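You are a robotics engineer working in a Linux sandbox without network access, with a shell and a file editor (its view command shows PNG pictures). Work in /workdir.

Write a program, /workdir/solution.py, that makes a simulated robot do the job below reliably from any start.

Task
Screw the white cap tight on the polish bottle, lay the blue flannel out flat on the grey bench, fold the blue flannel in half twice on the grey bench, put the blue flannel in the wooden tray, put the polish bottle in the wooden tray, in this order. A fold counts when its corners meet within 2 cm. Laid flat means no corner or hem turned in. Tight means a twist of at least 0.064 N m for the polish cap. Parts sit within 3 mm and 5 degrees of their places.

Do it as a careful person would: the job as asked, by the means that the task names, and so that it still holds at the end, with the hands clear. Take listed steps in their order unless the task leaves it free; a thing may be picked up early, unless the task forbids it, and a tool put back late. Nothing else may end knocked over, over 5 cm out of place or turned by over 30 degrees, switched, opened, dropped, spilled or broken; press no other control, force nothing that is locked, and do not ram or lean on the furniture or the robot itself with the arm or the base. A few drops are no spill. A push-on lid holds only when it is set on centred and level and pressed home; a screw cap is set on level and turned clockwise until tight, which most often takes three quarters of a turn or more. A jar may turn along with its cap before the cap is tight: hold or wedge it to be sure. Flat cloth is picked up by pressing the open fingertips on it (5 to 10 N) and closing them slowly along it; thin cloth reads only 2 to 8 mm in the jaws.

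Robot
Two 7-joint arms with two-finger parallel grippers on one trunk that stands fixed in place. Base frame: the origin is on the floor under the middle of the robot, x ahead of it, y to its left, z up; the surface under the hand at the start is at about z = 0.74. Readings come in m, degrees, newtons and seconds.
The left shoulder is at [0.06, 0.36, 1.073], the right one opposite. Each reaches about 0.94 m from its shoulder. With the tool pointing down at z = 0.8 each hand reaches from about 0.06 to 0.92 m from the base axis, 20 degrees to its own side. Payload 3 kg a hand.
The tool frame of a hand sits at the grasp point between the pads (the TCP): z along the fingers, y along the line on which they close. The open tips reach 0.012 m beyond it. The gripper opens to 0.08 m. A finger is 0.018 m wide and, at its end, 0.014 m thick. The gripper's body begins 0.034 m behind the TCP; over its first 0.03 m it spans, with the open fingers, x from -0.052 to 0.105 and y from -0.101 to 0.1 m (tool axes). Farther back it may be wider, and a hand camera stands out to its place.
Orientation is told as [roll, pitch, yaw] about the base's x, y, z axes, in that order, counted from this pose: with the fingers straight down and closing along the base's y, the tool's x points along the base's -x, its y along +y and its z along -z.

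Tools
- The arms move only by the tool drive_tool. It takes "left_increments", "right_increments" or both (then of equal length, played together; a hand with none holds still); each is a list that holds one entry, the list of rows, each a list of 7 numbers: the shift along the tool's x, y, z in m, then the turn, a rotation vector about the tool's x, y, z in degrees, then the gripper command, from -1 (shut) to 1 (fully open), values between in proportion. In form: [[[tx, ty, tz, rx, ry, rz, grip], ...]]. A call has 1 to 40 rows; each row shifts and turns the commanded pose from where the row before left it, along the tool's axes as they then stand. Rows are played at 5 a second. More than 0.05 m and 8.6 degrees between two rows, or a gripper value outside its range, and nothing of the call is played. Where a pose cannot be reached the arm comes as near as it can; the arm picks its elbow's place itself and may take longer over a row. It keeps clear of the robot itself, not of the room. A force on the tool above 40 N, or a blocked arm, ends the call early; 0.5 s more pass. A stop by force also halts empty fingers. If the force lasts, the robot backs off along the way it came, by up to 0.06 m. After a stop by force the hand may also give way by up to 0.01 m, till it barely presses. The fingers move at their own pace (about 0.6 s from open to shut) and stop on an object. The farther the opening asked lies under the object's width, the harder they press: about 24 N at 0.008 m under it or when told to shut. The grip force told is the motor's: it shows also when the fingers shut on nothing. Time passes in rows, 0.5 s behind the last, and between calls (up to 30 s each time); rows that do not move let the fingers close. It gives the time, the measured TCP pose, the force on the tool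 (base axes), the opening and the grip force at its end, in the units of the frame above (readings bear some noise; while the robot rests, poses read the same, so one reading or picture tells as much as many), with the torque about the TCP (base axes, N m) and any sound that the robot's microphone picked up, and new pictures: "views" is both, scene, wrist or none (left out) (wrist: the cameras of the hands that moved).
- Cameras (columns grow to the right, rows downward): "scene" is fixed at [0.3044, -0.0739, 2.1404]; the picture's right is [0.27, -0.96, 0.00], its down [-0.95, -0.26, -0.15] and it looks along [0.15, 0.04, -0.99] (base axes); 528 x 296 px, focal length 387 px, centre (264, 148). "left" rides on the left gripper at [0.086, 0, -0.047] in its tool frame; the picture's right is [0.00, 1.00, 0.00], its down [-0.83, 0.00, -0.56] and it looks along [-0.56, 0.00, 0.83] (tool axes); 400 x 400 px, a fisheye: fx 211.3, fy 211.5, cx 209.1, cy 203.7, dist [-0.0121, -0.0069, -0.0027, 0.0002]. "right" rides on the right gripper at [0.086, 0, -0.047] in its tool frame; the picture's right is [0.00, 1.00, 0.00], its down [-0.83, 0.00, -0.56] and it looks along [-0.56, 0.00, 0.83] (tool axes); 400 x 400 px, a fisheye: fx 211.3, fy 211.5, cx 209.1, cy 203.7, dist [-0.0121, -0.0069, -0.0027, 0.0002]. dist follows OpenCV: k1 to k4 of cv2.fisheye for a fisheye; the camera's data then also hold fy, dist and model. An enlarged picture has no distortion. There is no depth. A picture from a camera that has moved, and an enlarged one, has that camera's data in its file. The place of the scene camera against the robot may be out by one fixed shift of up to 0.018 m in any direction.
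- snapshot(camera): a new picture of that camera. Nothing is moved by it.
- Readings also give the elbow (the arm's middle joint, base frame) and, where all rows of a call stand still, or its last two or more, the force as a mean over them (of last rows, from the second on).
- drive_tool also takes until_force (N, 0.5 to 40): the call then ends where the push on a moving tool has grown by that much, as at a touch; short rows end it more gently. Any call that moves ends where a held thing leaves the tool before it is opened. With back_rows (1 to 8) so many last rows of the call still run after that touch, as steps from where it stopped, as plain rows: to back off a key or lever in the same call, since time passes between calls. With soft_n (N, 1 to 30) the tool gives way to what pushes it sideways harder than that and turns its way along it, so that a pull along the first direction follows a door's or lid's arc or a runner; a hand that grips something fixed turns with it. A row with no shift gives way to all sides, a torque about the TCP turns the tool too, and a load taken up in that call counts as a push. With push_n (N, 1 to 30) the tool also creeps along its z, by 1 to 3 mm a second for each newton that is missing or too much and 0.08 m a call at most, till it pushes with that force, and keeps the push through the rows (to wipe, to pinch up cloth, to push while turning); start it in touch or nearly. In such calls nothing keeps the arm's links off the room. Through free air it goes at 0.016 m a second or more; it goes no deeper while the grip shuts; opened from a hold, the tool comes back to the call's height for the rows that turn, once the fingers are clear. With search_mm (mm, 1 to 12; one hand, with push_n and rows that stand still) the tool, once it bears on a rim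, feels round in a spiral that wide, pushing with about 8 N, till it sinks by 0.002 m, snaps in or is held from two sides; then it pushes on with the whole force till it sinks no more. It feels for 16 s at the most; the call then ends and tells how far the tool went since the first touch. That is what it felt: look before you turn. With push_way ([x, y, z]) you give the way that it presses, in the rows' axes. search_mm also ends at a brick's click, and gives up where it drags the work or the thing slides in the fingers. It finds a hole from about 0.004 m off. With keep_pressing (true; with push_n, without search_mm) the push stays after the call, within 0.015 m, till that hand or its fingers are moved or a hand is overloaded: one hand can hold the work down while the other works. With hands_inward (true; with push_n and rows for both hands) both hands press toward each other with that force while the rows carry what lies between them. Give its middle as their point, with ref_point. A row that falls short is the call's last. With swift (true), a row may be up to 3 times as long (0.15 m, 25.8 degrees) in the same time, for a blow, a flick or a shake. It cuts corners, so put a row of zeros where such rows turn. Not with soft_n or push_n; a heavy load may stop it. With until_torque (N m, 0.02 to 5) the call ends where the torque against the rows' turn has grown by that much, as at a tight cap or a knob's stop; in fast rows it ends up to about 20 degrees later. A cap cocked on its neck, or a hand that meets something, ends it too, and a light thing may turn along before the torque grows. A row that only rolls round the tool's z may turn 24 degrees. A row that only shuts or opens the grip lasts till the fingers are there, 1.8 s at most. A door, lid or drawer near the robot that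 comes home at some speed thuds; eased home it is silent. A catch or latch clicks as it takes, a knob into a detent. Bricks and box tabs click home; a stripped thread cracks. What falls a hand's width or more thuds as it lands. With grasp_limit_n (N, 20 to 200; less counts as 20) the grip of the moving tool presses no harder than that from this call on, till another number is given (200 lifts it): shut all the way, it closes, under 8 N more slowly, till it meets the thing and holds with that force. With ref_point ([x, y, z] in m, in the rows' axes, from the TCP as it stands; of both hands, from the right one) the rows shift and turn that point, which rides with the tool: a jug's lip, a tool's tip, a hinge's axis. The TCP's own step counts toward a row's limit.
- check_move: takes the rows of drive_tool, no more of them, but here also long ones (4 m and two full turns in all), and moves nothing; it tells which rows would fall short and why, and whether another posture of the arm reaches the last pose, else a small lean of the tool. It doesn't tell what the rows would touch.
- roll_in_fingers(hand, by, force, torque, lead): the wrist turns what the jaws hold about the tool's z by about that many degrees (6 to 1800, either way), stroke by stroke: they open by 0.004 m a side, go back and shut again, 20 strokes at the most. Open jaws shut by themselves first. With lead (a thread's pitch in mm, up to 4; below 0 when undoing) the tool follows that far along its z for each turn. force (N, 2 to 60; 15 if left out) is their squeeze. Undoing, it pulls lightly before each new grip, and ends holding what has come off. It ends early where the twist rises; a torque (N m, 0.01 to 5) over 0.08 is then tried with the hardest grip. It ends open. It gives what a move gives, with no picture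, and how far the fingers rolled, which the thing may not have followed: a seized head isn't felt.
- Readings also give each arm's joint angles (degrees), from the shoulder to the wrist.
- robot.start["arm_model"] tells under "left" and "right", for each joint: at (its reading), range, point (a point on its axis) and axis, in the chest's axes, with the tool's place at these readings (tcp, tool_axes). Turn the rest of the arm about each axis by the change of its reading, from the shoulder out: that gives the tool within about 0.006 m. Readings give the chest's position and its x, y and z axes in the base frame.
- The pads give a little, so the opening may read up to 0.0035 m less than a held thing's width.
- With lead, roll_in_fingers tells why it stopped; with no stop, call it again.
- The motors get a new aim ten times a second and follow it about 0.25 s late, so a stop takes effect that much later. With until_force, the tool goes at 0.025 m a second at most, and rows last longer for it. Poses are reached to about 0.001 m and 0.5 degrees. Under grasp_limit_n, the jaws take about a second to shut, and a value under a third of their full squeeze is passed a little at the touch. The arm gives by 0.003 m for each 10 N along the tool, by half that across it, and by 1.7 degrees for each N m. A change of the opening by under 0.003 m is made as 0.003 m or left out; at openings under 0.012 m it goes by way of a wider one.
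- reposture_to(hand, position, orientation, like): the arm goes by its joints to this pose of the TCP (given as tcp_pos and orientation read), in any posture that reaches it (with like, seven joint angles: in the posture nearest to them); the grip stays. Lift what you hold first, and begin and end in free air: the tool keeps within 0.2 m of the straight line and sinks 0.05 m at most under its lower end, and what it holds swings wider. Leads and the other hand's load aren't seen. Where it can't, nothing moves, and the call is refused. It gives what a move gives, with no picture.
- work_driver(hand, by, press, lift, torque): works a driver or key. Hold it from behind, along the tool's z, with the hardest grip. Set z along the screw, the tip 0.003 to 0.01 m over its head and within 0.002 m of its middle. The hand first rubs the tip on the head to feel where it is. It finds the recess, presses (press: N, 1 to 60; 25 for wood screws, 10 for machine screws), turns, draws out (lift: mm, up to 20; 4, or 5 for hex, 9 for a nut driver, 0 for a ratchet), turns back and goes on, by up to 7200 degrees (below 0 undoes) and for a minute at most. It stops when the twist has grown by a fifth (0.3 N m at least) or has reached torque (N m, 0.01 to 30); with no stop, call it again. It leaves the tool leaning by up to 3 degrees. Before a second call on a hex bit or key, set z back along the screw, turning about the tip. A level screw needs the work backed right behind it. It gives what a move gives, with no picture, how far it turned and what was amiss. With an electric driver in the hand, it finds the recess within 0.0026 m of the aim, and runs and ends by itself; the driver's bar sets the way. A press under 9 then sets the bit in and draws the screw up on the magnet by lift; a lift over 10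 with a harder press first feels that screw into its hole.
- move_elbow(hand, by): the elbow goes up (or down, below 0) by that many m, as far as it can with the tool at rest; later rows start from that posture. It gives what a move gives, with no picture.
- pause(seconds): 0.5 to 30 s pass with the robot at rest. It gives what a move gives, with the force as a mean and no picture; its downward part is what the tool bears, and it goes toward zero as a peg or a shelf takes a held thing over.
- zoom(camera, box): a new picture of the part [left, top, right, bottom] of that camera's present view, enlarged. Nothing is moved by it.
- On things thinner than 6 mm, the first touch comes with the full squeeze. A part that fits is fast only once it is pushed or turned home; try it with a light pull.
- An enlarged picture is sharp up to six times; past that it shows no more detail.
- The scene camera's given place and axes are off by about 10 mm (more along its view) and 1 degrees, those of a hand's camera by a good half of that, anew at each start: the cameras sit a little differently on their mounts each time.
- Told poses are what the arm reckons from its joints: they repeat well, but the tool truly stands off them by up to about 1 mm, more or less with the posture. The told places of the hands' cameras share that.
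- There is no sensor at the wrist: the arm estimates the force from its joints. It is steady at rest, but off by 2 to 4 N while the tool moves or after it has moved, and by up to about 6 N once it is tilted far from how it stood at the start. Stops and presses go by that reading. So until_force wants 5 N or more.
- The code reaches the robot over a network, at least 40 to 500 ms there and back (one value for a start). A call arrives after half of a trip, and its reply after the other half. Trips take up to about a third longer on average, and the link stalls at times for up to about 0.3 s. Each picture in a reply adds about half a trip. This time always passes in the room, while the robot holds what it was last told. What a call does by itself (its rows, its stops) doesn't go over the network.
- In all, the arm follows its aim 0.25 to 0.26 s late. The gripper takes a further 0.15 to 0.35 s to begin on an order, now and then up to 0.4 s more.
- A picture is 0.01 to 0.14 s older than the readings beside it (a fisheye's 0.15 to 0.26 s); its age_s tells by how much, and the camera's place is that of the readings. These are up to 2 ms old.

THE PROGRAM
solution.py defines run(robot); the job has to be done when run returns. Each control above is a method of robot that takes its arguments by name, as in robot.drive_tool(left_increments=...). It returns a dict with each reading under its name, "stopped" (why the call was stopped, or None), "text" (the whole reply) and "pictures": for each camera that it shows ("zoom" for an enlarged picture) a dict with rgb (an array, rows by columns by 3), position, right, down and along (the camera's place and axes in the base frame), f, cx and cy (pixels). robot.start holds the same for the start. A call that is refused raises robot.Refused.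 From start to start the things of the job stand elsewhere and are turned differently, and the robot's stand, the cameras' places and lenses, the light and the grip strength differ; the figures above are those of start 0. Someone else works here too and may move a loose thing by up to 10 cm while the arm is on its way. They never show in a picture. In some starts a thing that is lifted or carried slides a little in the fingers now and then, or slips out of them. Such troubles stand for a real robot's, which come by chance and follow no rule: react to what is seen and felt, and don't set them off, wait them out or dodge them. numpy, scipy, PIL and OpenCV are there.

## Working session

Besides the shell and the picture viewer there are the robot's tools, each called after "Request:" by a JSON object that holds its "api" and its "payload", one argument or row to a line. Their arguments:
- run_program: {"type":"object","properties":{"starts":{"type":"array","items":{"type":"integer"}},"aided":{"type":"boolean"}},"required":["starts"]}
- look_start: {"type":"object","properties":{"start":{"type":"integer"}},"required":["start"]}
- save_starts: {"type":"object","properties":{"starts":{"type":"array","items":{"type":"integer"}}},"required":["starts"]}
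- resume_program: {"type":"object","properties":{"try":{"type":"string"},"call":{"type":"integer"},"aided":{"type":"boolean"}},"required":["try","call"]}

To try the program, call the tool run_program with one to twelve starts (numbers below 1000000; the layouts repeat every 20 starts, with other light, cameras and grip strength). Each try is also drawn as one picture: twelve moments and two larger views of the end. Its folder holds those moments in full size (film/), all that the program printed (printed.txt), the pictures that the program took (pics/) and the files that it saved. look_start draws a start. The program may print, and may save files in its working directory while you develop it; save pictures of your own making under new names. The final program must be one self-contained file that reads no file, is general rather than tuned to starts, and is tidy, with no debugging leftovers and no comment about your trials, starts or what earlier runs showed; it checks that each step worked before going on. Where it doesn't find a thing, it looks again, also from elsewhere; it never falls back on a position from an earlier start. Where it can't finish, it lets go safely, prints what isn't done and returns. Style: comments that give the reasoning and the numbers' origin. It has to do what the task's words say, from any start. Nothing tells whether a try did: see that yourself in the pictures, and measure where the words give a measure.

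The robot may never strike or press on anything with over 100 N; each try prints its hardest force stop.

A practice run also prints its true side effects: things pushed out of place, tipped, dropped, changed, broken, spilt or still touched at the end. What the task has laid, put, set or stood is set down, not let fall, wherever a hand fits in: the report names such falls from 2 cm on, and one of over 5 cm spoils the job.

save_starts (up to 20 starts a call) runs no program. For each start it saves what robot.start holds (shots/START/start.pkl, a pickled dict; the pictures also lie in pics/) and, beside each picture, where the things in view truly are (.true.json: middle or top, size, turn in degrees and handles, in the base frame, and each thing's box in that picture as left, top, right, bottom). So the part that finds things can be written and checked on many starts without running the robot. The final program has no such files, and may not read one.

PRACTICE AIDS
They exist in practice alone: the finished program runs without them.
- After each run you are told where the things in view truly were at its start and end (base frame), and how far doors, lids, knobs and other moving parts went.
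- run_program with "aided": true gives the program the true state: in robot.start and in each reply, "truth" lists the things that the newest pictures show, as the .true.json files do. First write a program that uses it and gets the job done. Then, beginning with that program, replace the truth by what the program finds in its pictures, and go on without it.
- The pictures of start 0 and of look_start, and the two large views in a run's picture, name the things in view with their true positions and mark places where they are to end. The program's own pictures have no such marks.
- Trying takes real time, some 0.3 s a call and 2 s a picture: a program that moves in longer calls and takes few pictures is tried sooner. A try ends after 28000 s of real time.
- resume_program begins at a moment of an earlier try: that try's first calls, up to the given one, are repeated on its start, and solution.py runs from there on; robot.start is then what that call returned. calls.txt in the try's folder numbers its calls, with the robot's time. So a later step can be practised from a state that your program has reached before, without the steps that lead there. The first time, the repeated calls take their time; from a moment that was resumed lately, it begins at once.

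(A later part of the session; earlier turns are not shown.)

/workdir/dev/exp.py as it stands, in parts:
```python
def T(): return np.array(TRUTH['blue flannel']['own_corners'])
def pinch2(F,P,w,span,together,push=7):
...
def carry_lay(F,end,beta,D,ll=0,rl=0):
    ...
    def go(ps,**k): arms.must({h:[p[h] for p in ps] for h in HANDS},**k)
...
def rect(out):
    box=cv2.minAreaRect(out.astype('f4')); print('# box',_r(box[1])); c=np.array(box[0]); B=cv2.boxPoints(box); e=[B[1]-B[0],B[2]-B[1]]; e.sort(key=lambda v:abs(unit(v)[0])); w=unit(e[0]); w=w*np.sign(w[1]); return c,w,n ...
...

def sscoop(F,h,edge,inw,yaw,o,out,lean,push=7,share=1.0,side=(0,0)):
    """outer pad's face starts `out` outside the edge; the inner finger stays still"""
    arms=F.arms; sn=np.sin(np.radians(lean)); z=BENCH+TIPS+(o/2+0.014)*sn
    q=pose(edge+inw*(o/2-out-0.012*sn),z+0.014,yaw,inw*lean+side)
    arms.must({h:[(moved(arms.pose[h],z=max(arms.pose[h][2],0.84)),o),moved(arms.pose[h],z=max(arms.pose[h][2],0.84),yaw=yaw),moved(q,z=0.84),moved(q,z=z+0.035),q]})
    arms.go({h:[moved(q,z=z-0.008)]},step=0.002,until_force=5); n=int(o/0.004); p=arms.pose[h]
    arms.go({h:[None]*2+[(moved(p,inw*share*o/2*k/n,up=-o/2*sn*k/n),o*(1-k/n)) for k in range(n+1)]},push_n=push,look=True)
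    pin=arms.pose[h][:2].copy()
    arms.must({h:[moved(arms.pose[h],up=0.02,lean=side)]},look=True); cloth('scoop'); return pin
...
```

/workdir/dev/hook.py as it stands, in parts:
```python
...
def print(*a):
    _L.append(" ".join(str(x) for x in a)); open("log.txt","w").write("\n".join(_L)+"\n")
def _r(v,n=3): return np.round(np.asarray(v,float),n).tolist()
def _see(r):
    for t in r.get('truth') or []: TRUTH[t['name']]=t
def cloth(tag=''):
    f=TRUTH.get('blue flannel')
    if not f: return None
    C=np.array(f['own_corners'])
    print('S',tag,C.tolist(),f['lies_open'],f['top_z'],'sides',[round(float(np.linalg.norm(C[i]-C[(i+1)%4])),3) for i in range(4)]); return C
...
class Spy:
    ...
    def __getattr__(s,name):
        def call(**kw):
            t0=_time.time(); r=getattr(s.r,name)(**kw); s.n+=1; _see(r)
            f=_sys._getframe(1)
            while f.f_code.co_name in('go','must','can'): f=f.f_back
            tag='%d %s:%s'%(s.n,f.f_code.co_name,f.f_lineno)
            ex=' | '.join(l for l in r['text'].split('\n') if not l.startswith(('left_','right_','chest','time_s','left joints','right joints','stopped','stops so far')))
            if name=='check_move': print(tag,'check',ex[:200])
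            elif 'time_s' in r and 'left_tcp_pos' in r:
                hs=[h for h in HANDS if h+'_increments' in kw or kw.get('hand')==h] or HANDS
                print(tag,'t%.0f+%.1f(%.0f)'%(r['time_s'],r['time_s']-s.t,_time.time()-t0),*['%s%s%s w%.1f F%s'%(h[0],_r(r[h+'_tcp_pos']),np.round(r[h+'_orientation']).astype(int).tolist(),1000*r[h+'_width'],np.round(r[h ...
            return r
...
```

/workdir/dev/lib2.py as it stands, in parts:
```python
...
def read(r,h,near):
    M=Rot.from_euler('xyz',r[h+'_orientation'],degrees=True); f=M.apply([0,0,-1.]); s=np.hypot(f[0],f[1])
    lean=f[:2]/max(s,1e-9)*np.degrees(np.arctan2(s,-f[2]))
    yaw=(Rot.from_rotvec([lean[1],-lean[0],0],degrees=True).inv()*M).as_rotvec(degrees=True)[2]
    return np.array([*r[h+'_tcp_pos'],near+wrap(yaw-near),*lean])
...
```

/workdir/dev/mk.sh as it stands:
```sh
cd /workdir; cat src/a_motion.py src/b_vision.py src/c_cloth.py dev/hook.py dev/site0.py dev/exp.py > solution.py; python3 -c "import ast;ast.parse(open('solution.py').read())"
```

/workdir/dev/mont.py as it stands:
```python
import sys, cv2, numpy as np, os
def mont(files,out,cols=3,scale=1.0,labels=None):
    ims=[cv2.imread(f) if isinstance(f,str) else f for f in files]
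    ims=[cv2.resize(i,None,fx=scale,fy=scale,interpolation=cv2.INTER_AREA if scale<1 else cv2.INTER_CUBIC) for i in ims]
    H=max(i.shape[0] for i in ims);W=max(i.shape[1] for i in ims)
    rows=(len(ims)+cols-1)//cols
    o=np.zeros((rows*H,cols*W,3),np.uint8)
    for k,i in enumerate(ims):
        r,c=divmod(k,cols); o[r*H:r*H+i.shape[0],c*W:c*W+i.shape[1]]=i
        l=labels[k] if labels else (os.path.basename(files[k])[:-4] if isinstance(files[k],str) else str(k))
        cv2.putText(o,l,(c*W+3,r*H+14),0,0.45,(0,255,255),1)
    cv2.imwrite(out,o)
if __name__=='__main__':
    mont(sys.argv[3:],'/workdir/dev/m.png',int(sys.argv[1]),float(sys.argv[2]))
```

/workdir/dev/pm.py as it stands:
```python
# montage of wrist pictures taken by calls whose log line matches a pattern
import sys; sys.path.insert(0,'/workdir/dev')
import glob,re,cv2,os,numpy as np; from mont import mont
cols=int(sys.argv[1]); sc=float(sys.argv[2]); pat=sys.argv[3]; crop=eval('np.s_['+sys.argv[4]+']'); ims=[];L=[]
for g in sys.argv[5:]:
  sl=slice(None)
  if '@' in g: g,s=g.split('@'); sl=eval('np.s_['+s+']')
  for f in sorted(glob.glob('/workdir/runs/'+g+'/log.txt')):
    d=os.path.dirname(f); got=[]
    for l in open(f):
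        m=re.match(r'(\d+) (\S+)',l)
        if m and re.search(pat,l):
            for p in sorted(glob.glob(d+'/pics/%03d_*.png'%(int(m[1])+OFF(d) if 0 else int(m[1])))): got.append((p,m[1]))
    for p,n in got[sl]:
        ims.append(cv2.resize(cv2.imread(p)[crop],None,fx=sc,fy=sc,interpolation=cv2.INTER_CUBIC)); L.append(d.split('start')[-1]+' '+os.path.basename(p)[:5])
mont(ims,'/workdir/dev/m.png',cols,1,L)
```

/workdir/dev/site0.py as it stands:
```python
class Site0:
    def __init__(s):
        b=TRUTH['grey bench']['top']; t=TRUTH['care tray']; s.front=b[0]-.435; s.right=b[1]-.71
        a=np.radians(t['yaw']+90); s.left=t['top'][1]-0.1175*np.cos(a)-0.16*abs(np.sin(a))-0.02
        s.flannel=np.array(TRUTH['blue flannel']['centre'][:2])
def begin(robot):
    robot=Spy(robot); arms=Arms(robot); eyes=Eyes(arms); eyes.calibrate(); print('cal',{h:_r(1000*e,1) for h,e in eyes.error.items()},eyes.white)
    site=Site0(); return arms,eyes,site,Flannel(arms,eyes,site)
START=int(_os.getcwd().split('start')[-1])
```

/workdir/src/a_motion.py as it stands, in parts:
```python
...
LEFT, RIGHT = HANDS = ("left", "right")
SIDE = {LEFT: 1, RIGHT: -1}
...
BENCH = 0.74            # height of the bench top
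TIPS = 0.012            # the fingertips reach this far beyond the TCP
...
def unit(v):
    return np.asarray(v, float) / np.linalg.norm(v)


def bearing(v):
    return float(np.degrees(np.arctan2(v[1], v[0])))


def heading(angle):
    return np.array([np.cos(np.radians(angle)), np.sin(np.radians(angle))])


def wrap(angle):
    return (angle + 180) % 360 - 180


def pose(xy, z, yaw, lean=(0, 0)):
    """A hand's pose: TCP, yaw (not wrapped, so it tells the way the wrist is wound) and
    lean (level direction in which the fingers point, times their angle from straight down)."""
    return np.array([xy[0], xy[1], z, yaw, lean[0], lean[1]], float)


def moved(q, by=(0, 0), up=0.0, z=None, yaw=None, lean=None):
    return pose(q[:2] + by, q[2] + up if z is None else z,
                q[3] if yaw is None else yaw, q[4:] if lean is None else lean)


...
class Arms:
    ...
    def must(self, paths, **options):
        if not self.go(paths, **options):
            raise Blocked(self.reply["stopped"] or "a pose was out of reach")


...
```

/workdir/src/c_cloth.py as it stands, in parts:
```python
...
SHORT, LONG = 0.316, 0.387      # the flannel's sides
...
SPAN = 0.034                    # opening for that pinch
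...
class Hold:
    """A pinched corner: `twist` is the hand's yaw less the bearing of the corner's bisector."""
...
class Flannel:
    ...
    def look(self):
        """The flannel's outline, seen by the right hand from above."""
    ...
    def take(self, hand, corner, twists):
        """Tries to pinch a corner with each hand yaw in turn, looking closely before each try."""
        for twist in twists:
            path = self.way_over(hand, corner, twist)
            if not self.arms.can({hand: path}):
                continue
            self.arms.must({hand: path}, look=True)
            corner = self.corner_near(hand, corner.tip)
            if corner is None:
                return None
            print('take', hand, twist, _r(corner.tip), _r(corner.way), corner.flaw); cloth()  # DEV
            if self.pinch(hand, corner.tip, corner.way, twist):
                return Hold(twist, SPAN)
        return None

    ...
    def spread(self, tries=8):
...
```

View /workdir/dev/m.png

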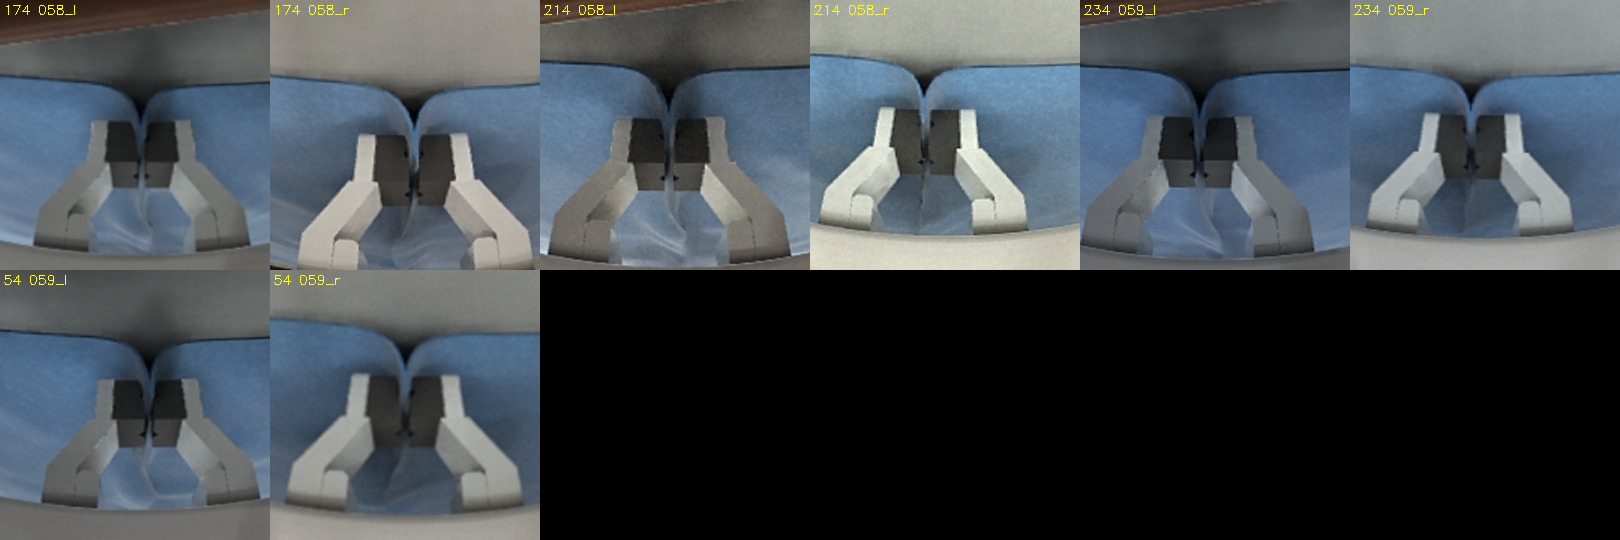

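```bash
cd /workdir; python3 - <<'E'
import sys; sys.path.insert(0,'dev')
from mont import mont
import glob,cv2
ims=[];L=[]
for s in [14,34,54,74,94,114,134,154,174,194,214,234]:
    fs=sorted(glob.glob(f'runs/027_start{s}/pics/*.png')); z=[i for i,f in enumerate(fs) if 'zoom' in f][2]
    for f in fs[z+1:z+3]:
        ims.append(cv2.resize(cv2.imread(f)[190:370,120:300],None,fx=1.5,fy=1.5,interpolation=cv2.INTER_CUBIC)); L.append('%d %s'%(s,f[-13:-4]))
mont(ims,'dev/m.png',6,1,L)
s=open('dev/hook.py').read()
s=s.replace("s.n+=1; _see(r)\n","s.n+=1; _see(r)\n            for k,p in (r.get('pictures') or {}).items(): cv2.imwrite('c%03d_%s.jpg'%(s.n,k),p['rgb'][:,:,::-1],[1,92])\n")
open('dev/hook.py','w').write(s)
s=open('dev/pm.py').read()
s=s.replace("d+'/pics/%03d_*.png'%(int(m[1])+OFF(d) if 0 else int(m[1]))","d+'/c%03d_*.jpg'%int(m[1])").replace("[:5])","[1:6])")
open('dev/pm.py','w').write(s)
E
```

```text
(no output)
```

View /workdir/dev/m.png

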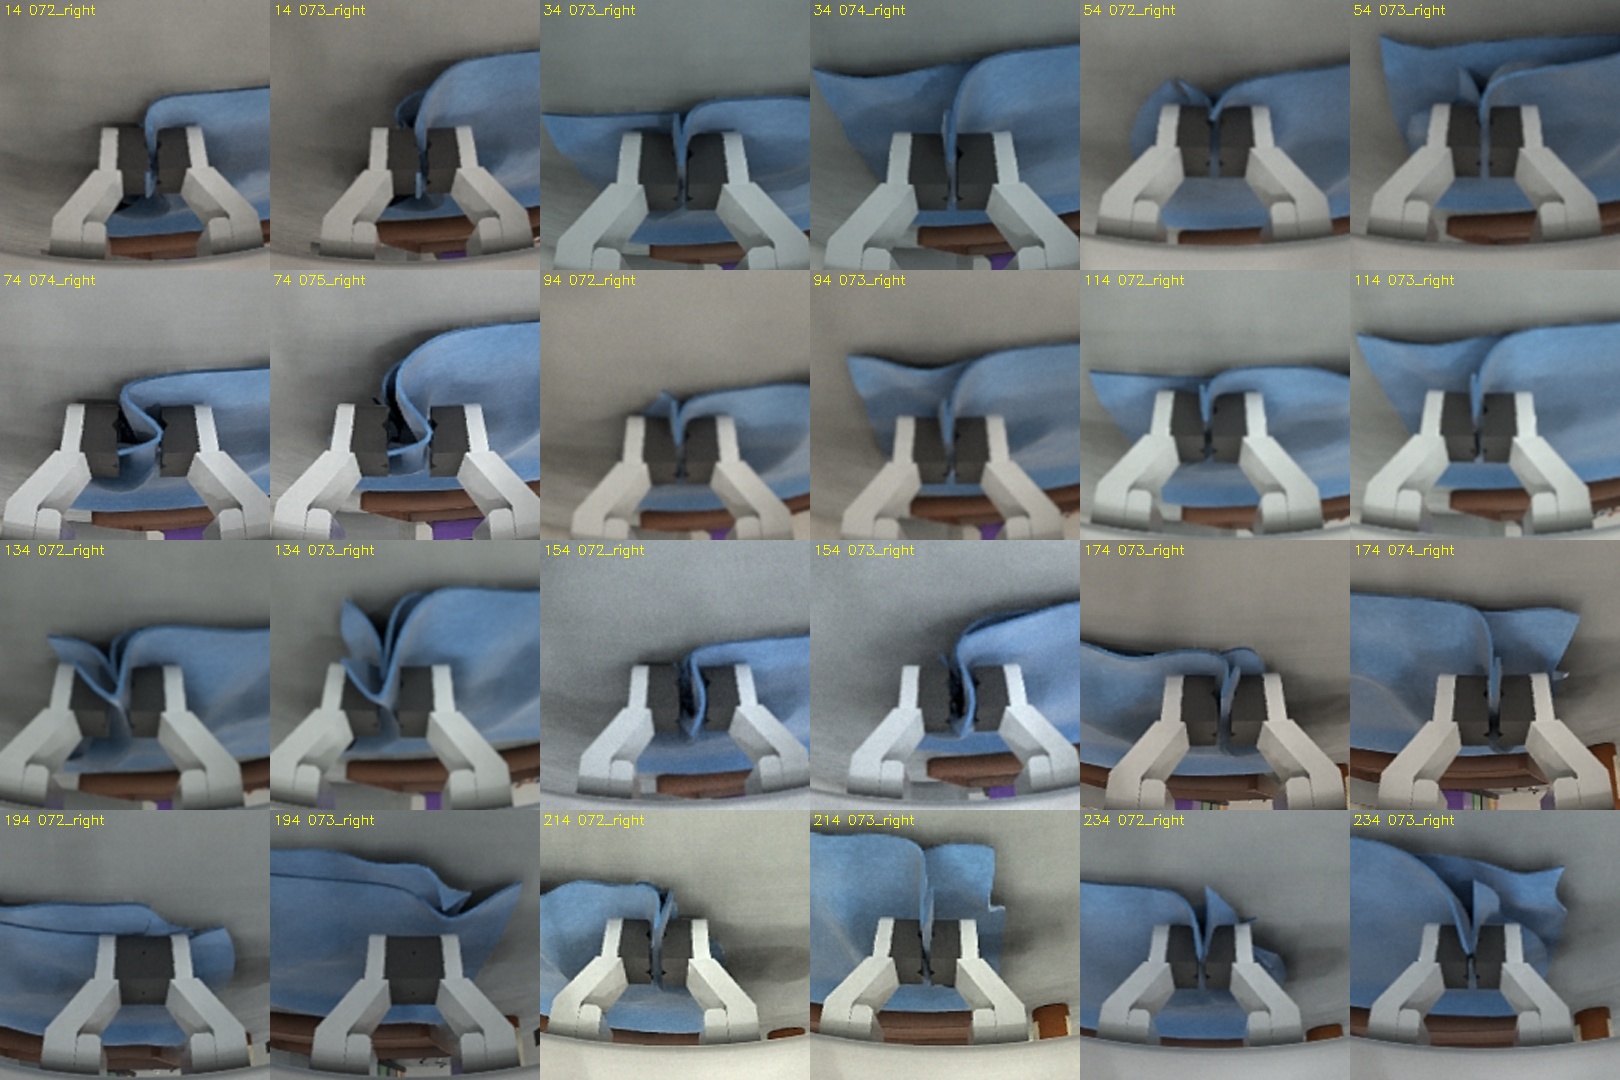

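```bash
cd /workdir; python3 dev/keeps.py 4 400 look '027_start134@1:3' '027_start194@1:3' '027_start54@1:4' '027_start234@3:4'; grep -E "unpinch|stroke|apart|take " runs/027_start134/log.txt | cut -c1-120 | head -16
```

```text
take right 0 [0.7, -0.276] [-0.901, 0.434] 0.46290883627526314
15 stroke:468 t28+2.7(11) r[0.659, -0.255, 0.754][0, 0, 154] w2.5 F[2, 0, 6]  
take left -90 [0.471, -0.178] [0.763, -0.646] 0.6605564160211097
24 stroke:468 t43+2.7(10) l[0.507, -0.21, 0.754][0, 0, -130] w2.2 F[-3, 2, 7]  
apart 0.2511 {'left': 0.0022, 'right': 0.0025}
29 unpinch:509 t59+1.4(5) l[0.623, -0.151, 0.756][0, 0, 135] w2.2 F[0, 1, 1]  
30 unpinch:510 t60+1.7(4) l[0.625, -0.152, 0.755][0, 0, 135] w2.2 F[-2, -1, 2] stopped in row 5 (left hand): the force o
31 stroke:468 t63+2.6(8) l[0.646, -0.129, 0.754][0, 0, 135] w34.7 F[0, -3, 4]  
32 unpinch:512 t64+1.0(3) l[0.647, -0.127, 0.792][0, 0, 135] w34.4 F[-1, -1, 0]  
33 unpinch:509 t65+1.5(4) r[0.624, -0.385, 0.756][0, 0, 135] w2.5 F[0, 1, 1]  
34 unpinch:510 t67+1.4(4) r[0.623, -0.386, 0.754][0, 0, 135] w2.5 F[0, 1, -1] stopped in row 4 (right hand): the force o
35 stroke:468 t69+2.6(7) r[0.647, -0.408, 0.754][0, 0, 135] w33.6 F[1, 2, 5]  
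36 unpinch:512 t70+0.9(2) r[0.646, -0.409, 0.791][0, 0, 135] w33.9 F[2, 0, 0]  
```

View /workdir/dev/m.png

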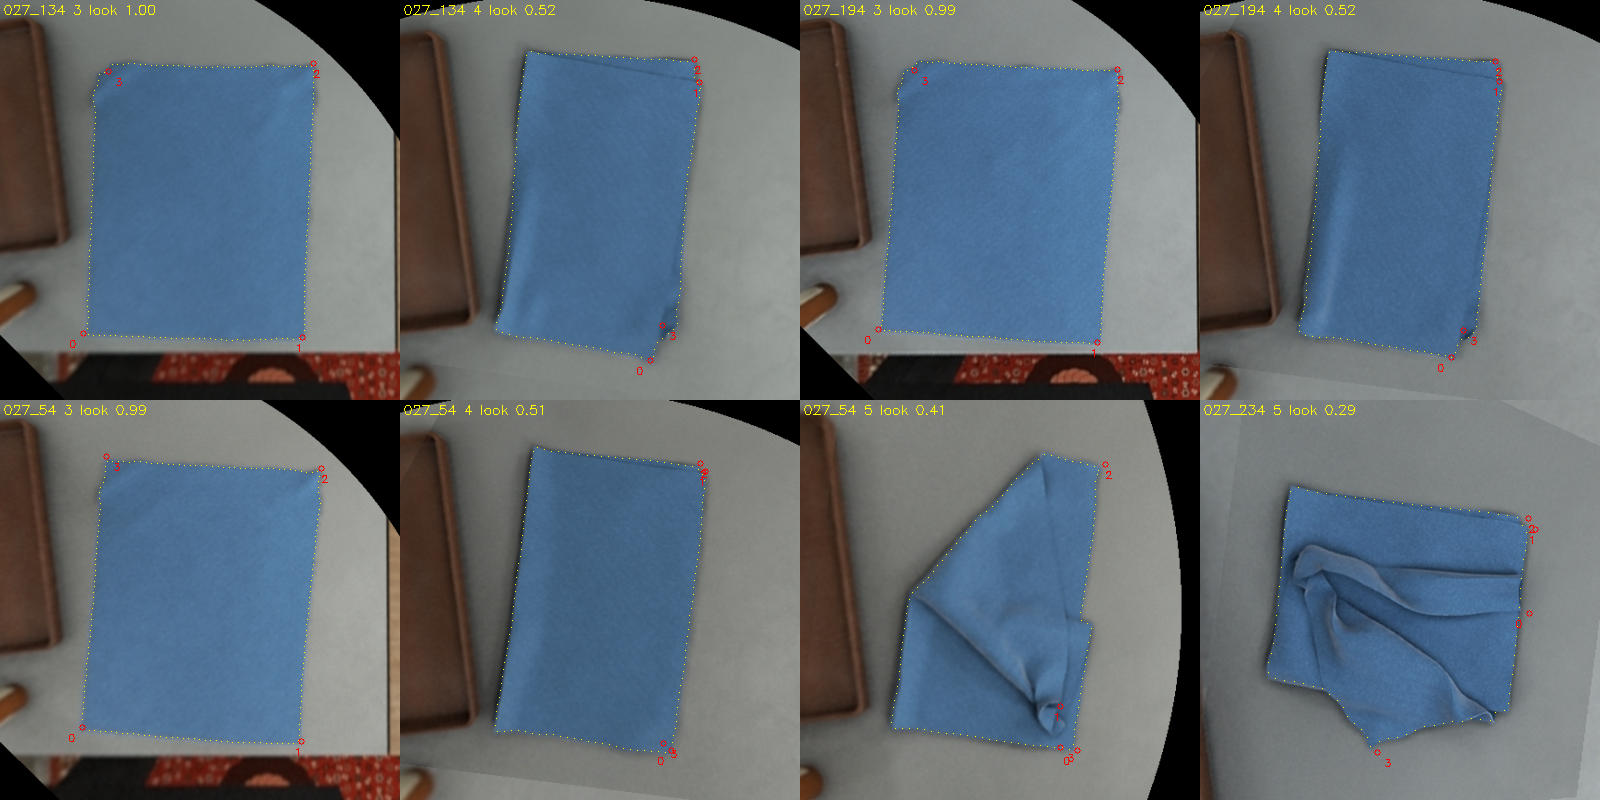

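```bash
cd /workdir; grep -h "^S hang" runs/027_start{134,194,14,34}/log.txt | cut -c1-160; grep -A6 "^S flat" runs/027_start134/log.txt | cut -c1-170;  python3 - <<'E'
import sys; sys.path.insert(0,'dev')
from mont import mont
import glob,cv2
ims=[];L=[]
for s in [134,194,14]:
    for f in sorted(glob.glob(f'runs/027_start{s}/film/*.png'))[3:9]:
        im=cv2.imread(f); ims.append(im); L.append('%d %s'%(s,f.split('/')[-1]))
print(ims[0].shape)
mont(ims,'dev/m.png',6,0.42,L)
E
```

```text
S hang [[0.47, -0.095, 0.786], [0.46, -0.406, 0.765], [0.462, -0.425, 0.767], [0.47, -0.167, 0.77]] 0.11 0.962 sides [0.312, 0.019, 0.258, 0.074]
S hang [[0.479, -0.093, 0.786], [0.459, -0.406, 0.765], [0.473, -0.426, 0.766], [0.465, -0.131, 0.777]] 0.09 0.961 sides [0.314, 0.024, 0.295, 0.041]
S hang [[0.487, -0.113, 0.763], [0.461, -0.419, 0.768], [0.472, -0.428, 0.767], [0.489, -0.123, 0.767]] 0.07 0.962 sides [0.307, 0.014, 0.305, 0.011]
S hang [[0.47, -0.12, 0.765], [0.45, -0.427, 0.768], [0.455, -0.433, 0.767], [0.475, -0.133, 0.767]] 0.07 0.963 sides [0.308, 0.008, 0.301, 0.014]
S flat [[0.28, -0.103, 0.741], [0.275, -0.416, 0.741], [0.667, -0.432, 0.746], [0.656, -0.138, 0.741]] 1.0 0.747 sides [0.313, 0.392, 0.294, 0.378]
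40 pinch2:666 t85+4.2(3) l[0.468, -0.135, 0.761][0, 0, -90] w46.5 F[0, -1, 0] r[0.471, -0.41, 0.763][0, 0, 90] w45.9 F[2, 1, 0]  
41 pinch2:667 t87+1.9(3) l[0.469, -0.137, 0.754][0, 0, -90] w46.5 F[0, -1, 2] stopped in row 6 (left hand): the force on the tool changed by as much as was asked; the com
42 pinch2:667 t89+2.2(5) r[0.471, -0.409, 0.754][0, 0, 90] w45.9 F[0, 1, 0] stopped in row 7 (right hand): the force on the tool changed by as much as was asked; the comm
43 pinch2:671 t95+6.4(16) r[0.471, -0.409, 0.754][0, 0, 90] w2.5 F[2, 1, 6]  
44 pinch2:671 t105+9.4(31) l[0.468, -0.137, 0.754][0, 0, -90] w2.8 F[0, -1, 7]  
45 pinch2:672 t106+1.1(5) l[0.468, -0.136, 0.762][0, 0, -90] w2.5 F[0, 0, -2] r[0.471, -0.409, 0.763][0, 0, 90] w2.5 F[2, 2, 0]  
(400, 640, 3)
```

```bash
cd /workdir; python3 - <<'E'
e=open('dev/exp.py').read()
e=e[:e.index('def sscoop(')]+'''
def sscoop(F,h,edge,inw,yaw,o,out,lean,push=7,share=1.0,lean2=None,n=None,high=0.80):
    """outer pad's face starts `out` outside the edge; the inner finger stays still"""
    arms=F.arms; sn=np.sin(np.radians(lean)); z=BENCH+TIPS+(o/2+0.014)*sn; lean2=lean if lean2 is None else lean2
    q=pose(edge+inw*(o/2-out-0.012*sn),z+0.012,yaw,inw*lean); P=arms.pose[h]
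    arms.must({h:[(moved(P,z=max(P[2],high)),o),moved(q,z=max(P[2],high)),moved(q,z=z+0.03),q]})
    arms.go({h:[moved(q,z=z-0.008)]},step=0.002,until_force=5); n=n or int(o/0.004); p=arms.pose[h]
    arms.go({h:[None]*2+[(moved(p,inw*share*o/2*k/n,up=-o/2*sn*k/n,lean=inw*(lean+(lean2-lean)*(k/n)**2)),o*(1-k/n)) for k in range(n+1)]+[None]*2},push_n=push)
    pin=arms.pose[h].copy()
    arms.must({h:[moved(pin,up=0.03,lean=(0,0))]},look=True); return pin
def letgo(F,h,inw,o=0.05,z=0.76):
    arms=F.arms; p=moved(arms.pose[h],z=z)
    arms.must({h:[p]+[(moved(p,-inw*o/2*k/4),o*k/4) for k in range(1,5)]+[None]*3+[moved(p,-inw*o/2,z=0.82)]},step=0.015,look=True)
def edgepinch(self,hand,tip,way,twist,inset=0,span=0):
    o,out,lean=EP; inw=heading(bearing(way)-45*SIDE[hand]); side=heading(bearing(way)+45*SIDE[hand])
    yaw=self.arms.pose[hand][3]; yaw+=wrap(bearing(way)+twist-yaw)
    sscoop(self,hand,tip+side*0.014,inw,yaw,o,out,lean); print('# edge',hand,EP,self.arms.width[hand]); cloth('edge'); return self.arms.width[hand]>0.001
def run(robot):
    global EP
    arms,eyes,site,F=begin(robot); v=(START//20)%12
    try:
        EP=[(.038,-.004,0),(.04,.003,1.2),(.042,-.008,0),(.034,-.003,.5)][v%4]; Flannel.pinch=edgepinch
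        take=Flannel.take; Flannel.take=lambda s,h,c,t:take(s,h,c,(45*SIDE[h],45*SIDE[h]))
        Flannel.unpinch=lambda s,h,way,span:letgo(s,h,np.array([-1.,0]),0.04,0.758)
        try: F.spread(1)
        except Failed as e: print(e); F.look(); cloth('flat')
        if TRUTH['blue flannel']['lies_open']<0.95: return
        C=T()[:,:2]; o=np.argsort([(bearing(p-C.mean(0))-90)%360 for p in C]); C=C[o]
        w=unit(C[0]+C[3]-C[1]-C[2]); u=np.array([w[1],-w[0]])
        pinch2(F,{LEFT:C[0]+unit(C[3]-C[0])*0.197-0.016*w,RIGHT:C[1]+unit(C[2]-C[1])*0.197+0.016*w},w,0.046,False)
        end=np.array([max(site.front+0.175,0.56),site.left-0.03])
        carry_lay(F,end,172,LONG/2,45,15)
        F.middle=end-0.09*heading(82); F.radius=0.21; out=F.look(); C=cloth('fold1')[:,:2]
        c,w,u=rect(out)
        V=[(.045,.004,1.5),(.045,.004,2.3),(.045,.004,3.2),(.06,.004,2),(.036,.004,2.6),(.045,.004,2.3,14),(.045,.004,2.3,7,1,7),('x',.022),('x',.015),(.036,-.006,2.3),(.045,.004,2.3,7,1,None,2),(.045,.004,2.3,4)]
        for k in range(6):
            e=1 if k<3 else -1; C=T(); pair=np.argsort(-e*C[:,0])[:2]; P=C[pair]; d=np.linalg.norm(P[0]-P[1])
            if d>0.028 or P[:,2].max()>0.749: print('# skip',e,_r(P)); continue
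            i=(v+4*k+k//3)%12; a=V[i]; tip=e*u*(e*P[:,:2]@u).max()+w*(P[:,:2]@w).max()
            if a[0]=='x':
                way=unit(w-e*u); inw=heading(bearing(way)+90); yaw=bearing(way)+(0 if e>0 else 0); o=2*(a[1]+0.009)+0.012; tip=P[:,:2].mean(0)
                sscoop(F,RIGHT,tip+way*a[1]-inw*o/2,inw,yaw,o,0,0,7,0)
                pin=inw*0
            else:
                sscoop(F,RIGHT,tip+w*0.013,-e*u,bearing(w),*a); pin=-e*u
            Q=T()[pair]; print('# trial',i,a,'end',e,'before',_r((P[0]-P[1])@np.c_[[*u,0],[*w,0]]),'w %.1f'%(1000*arms.width[RIGHT]),'z',_r(1000*(Q[:,2]-.74),0),'moved',_r(1000*np.linalg.norm(Q-P,axis=1),0),'call',arms.robot.n)
            letgo(F,RIGHT,pin); print('#   after',_r(1000*(T()[pair]-P),0))
    except Failed as e: print('FAILED',e)
'''
open('dev/exp.py','w').write(e)
s=open('src/c_cloth.py').read()
s=s.replace("return Hold(twist, SPAN)","return Hold(twist, SPAN)")
open('src/c_cloth.py','w').write(s)
E
sh dev/mk.sh
```

```text
(no output)
```

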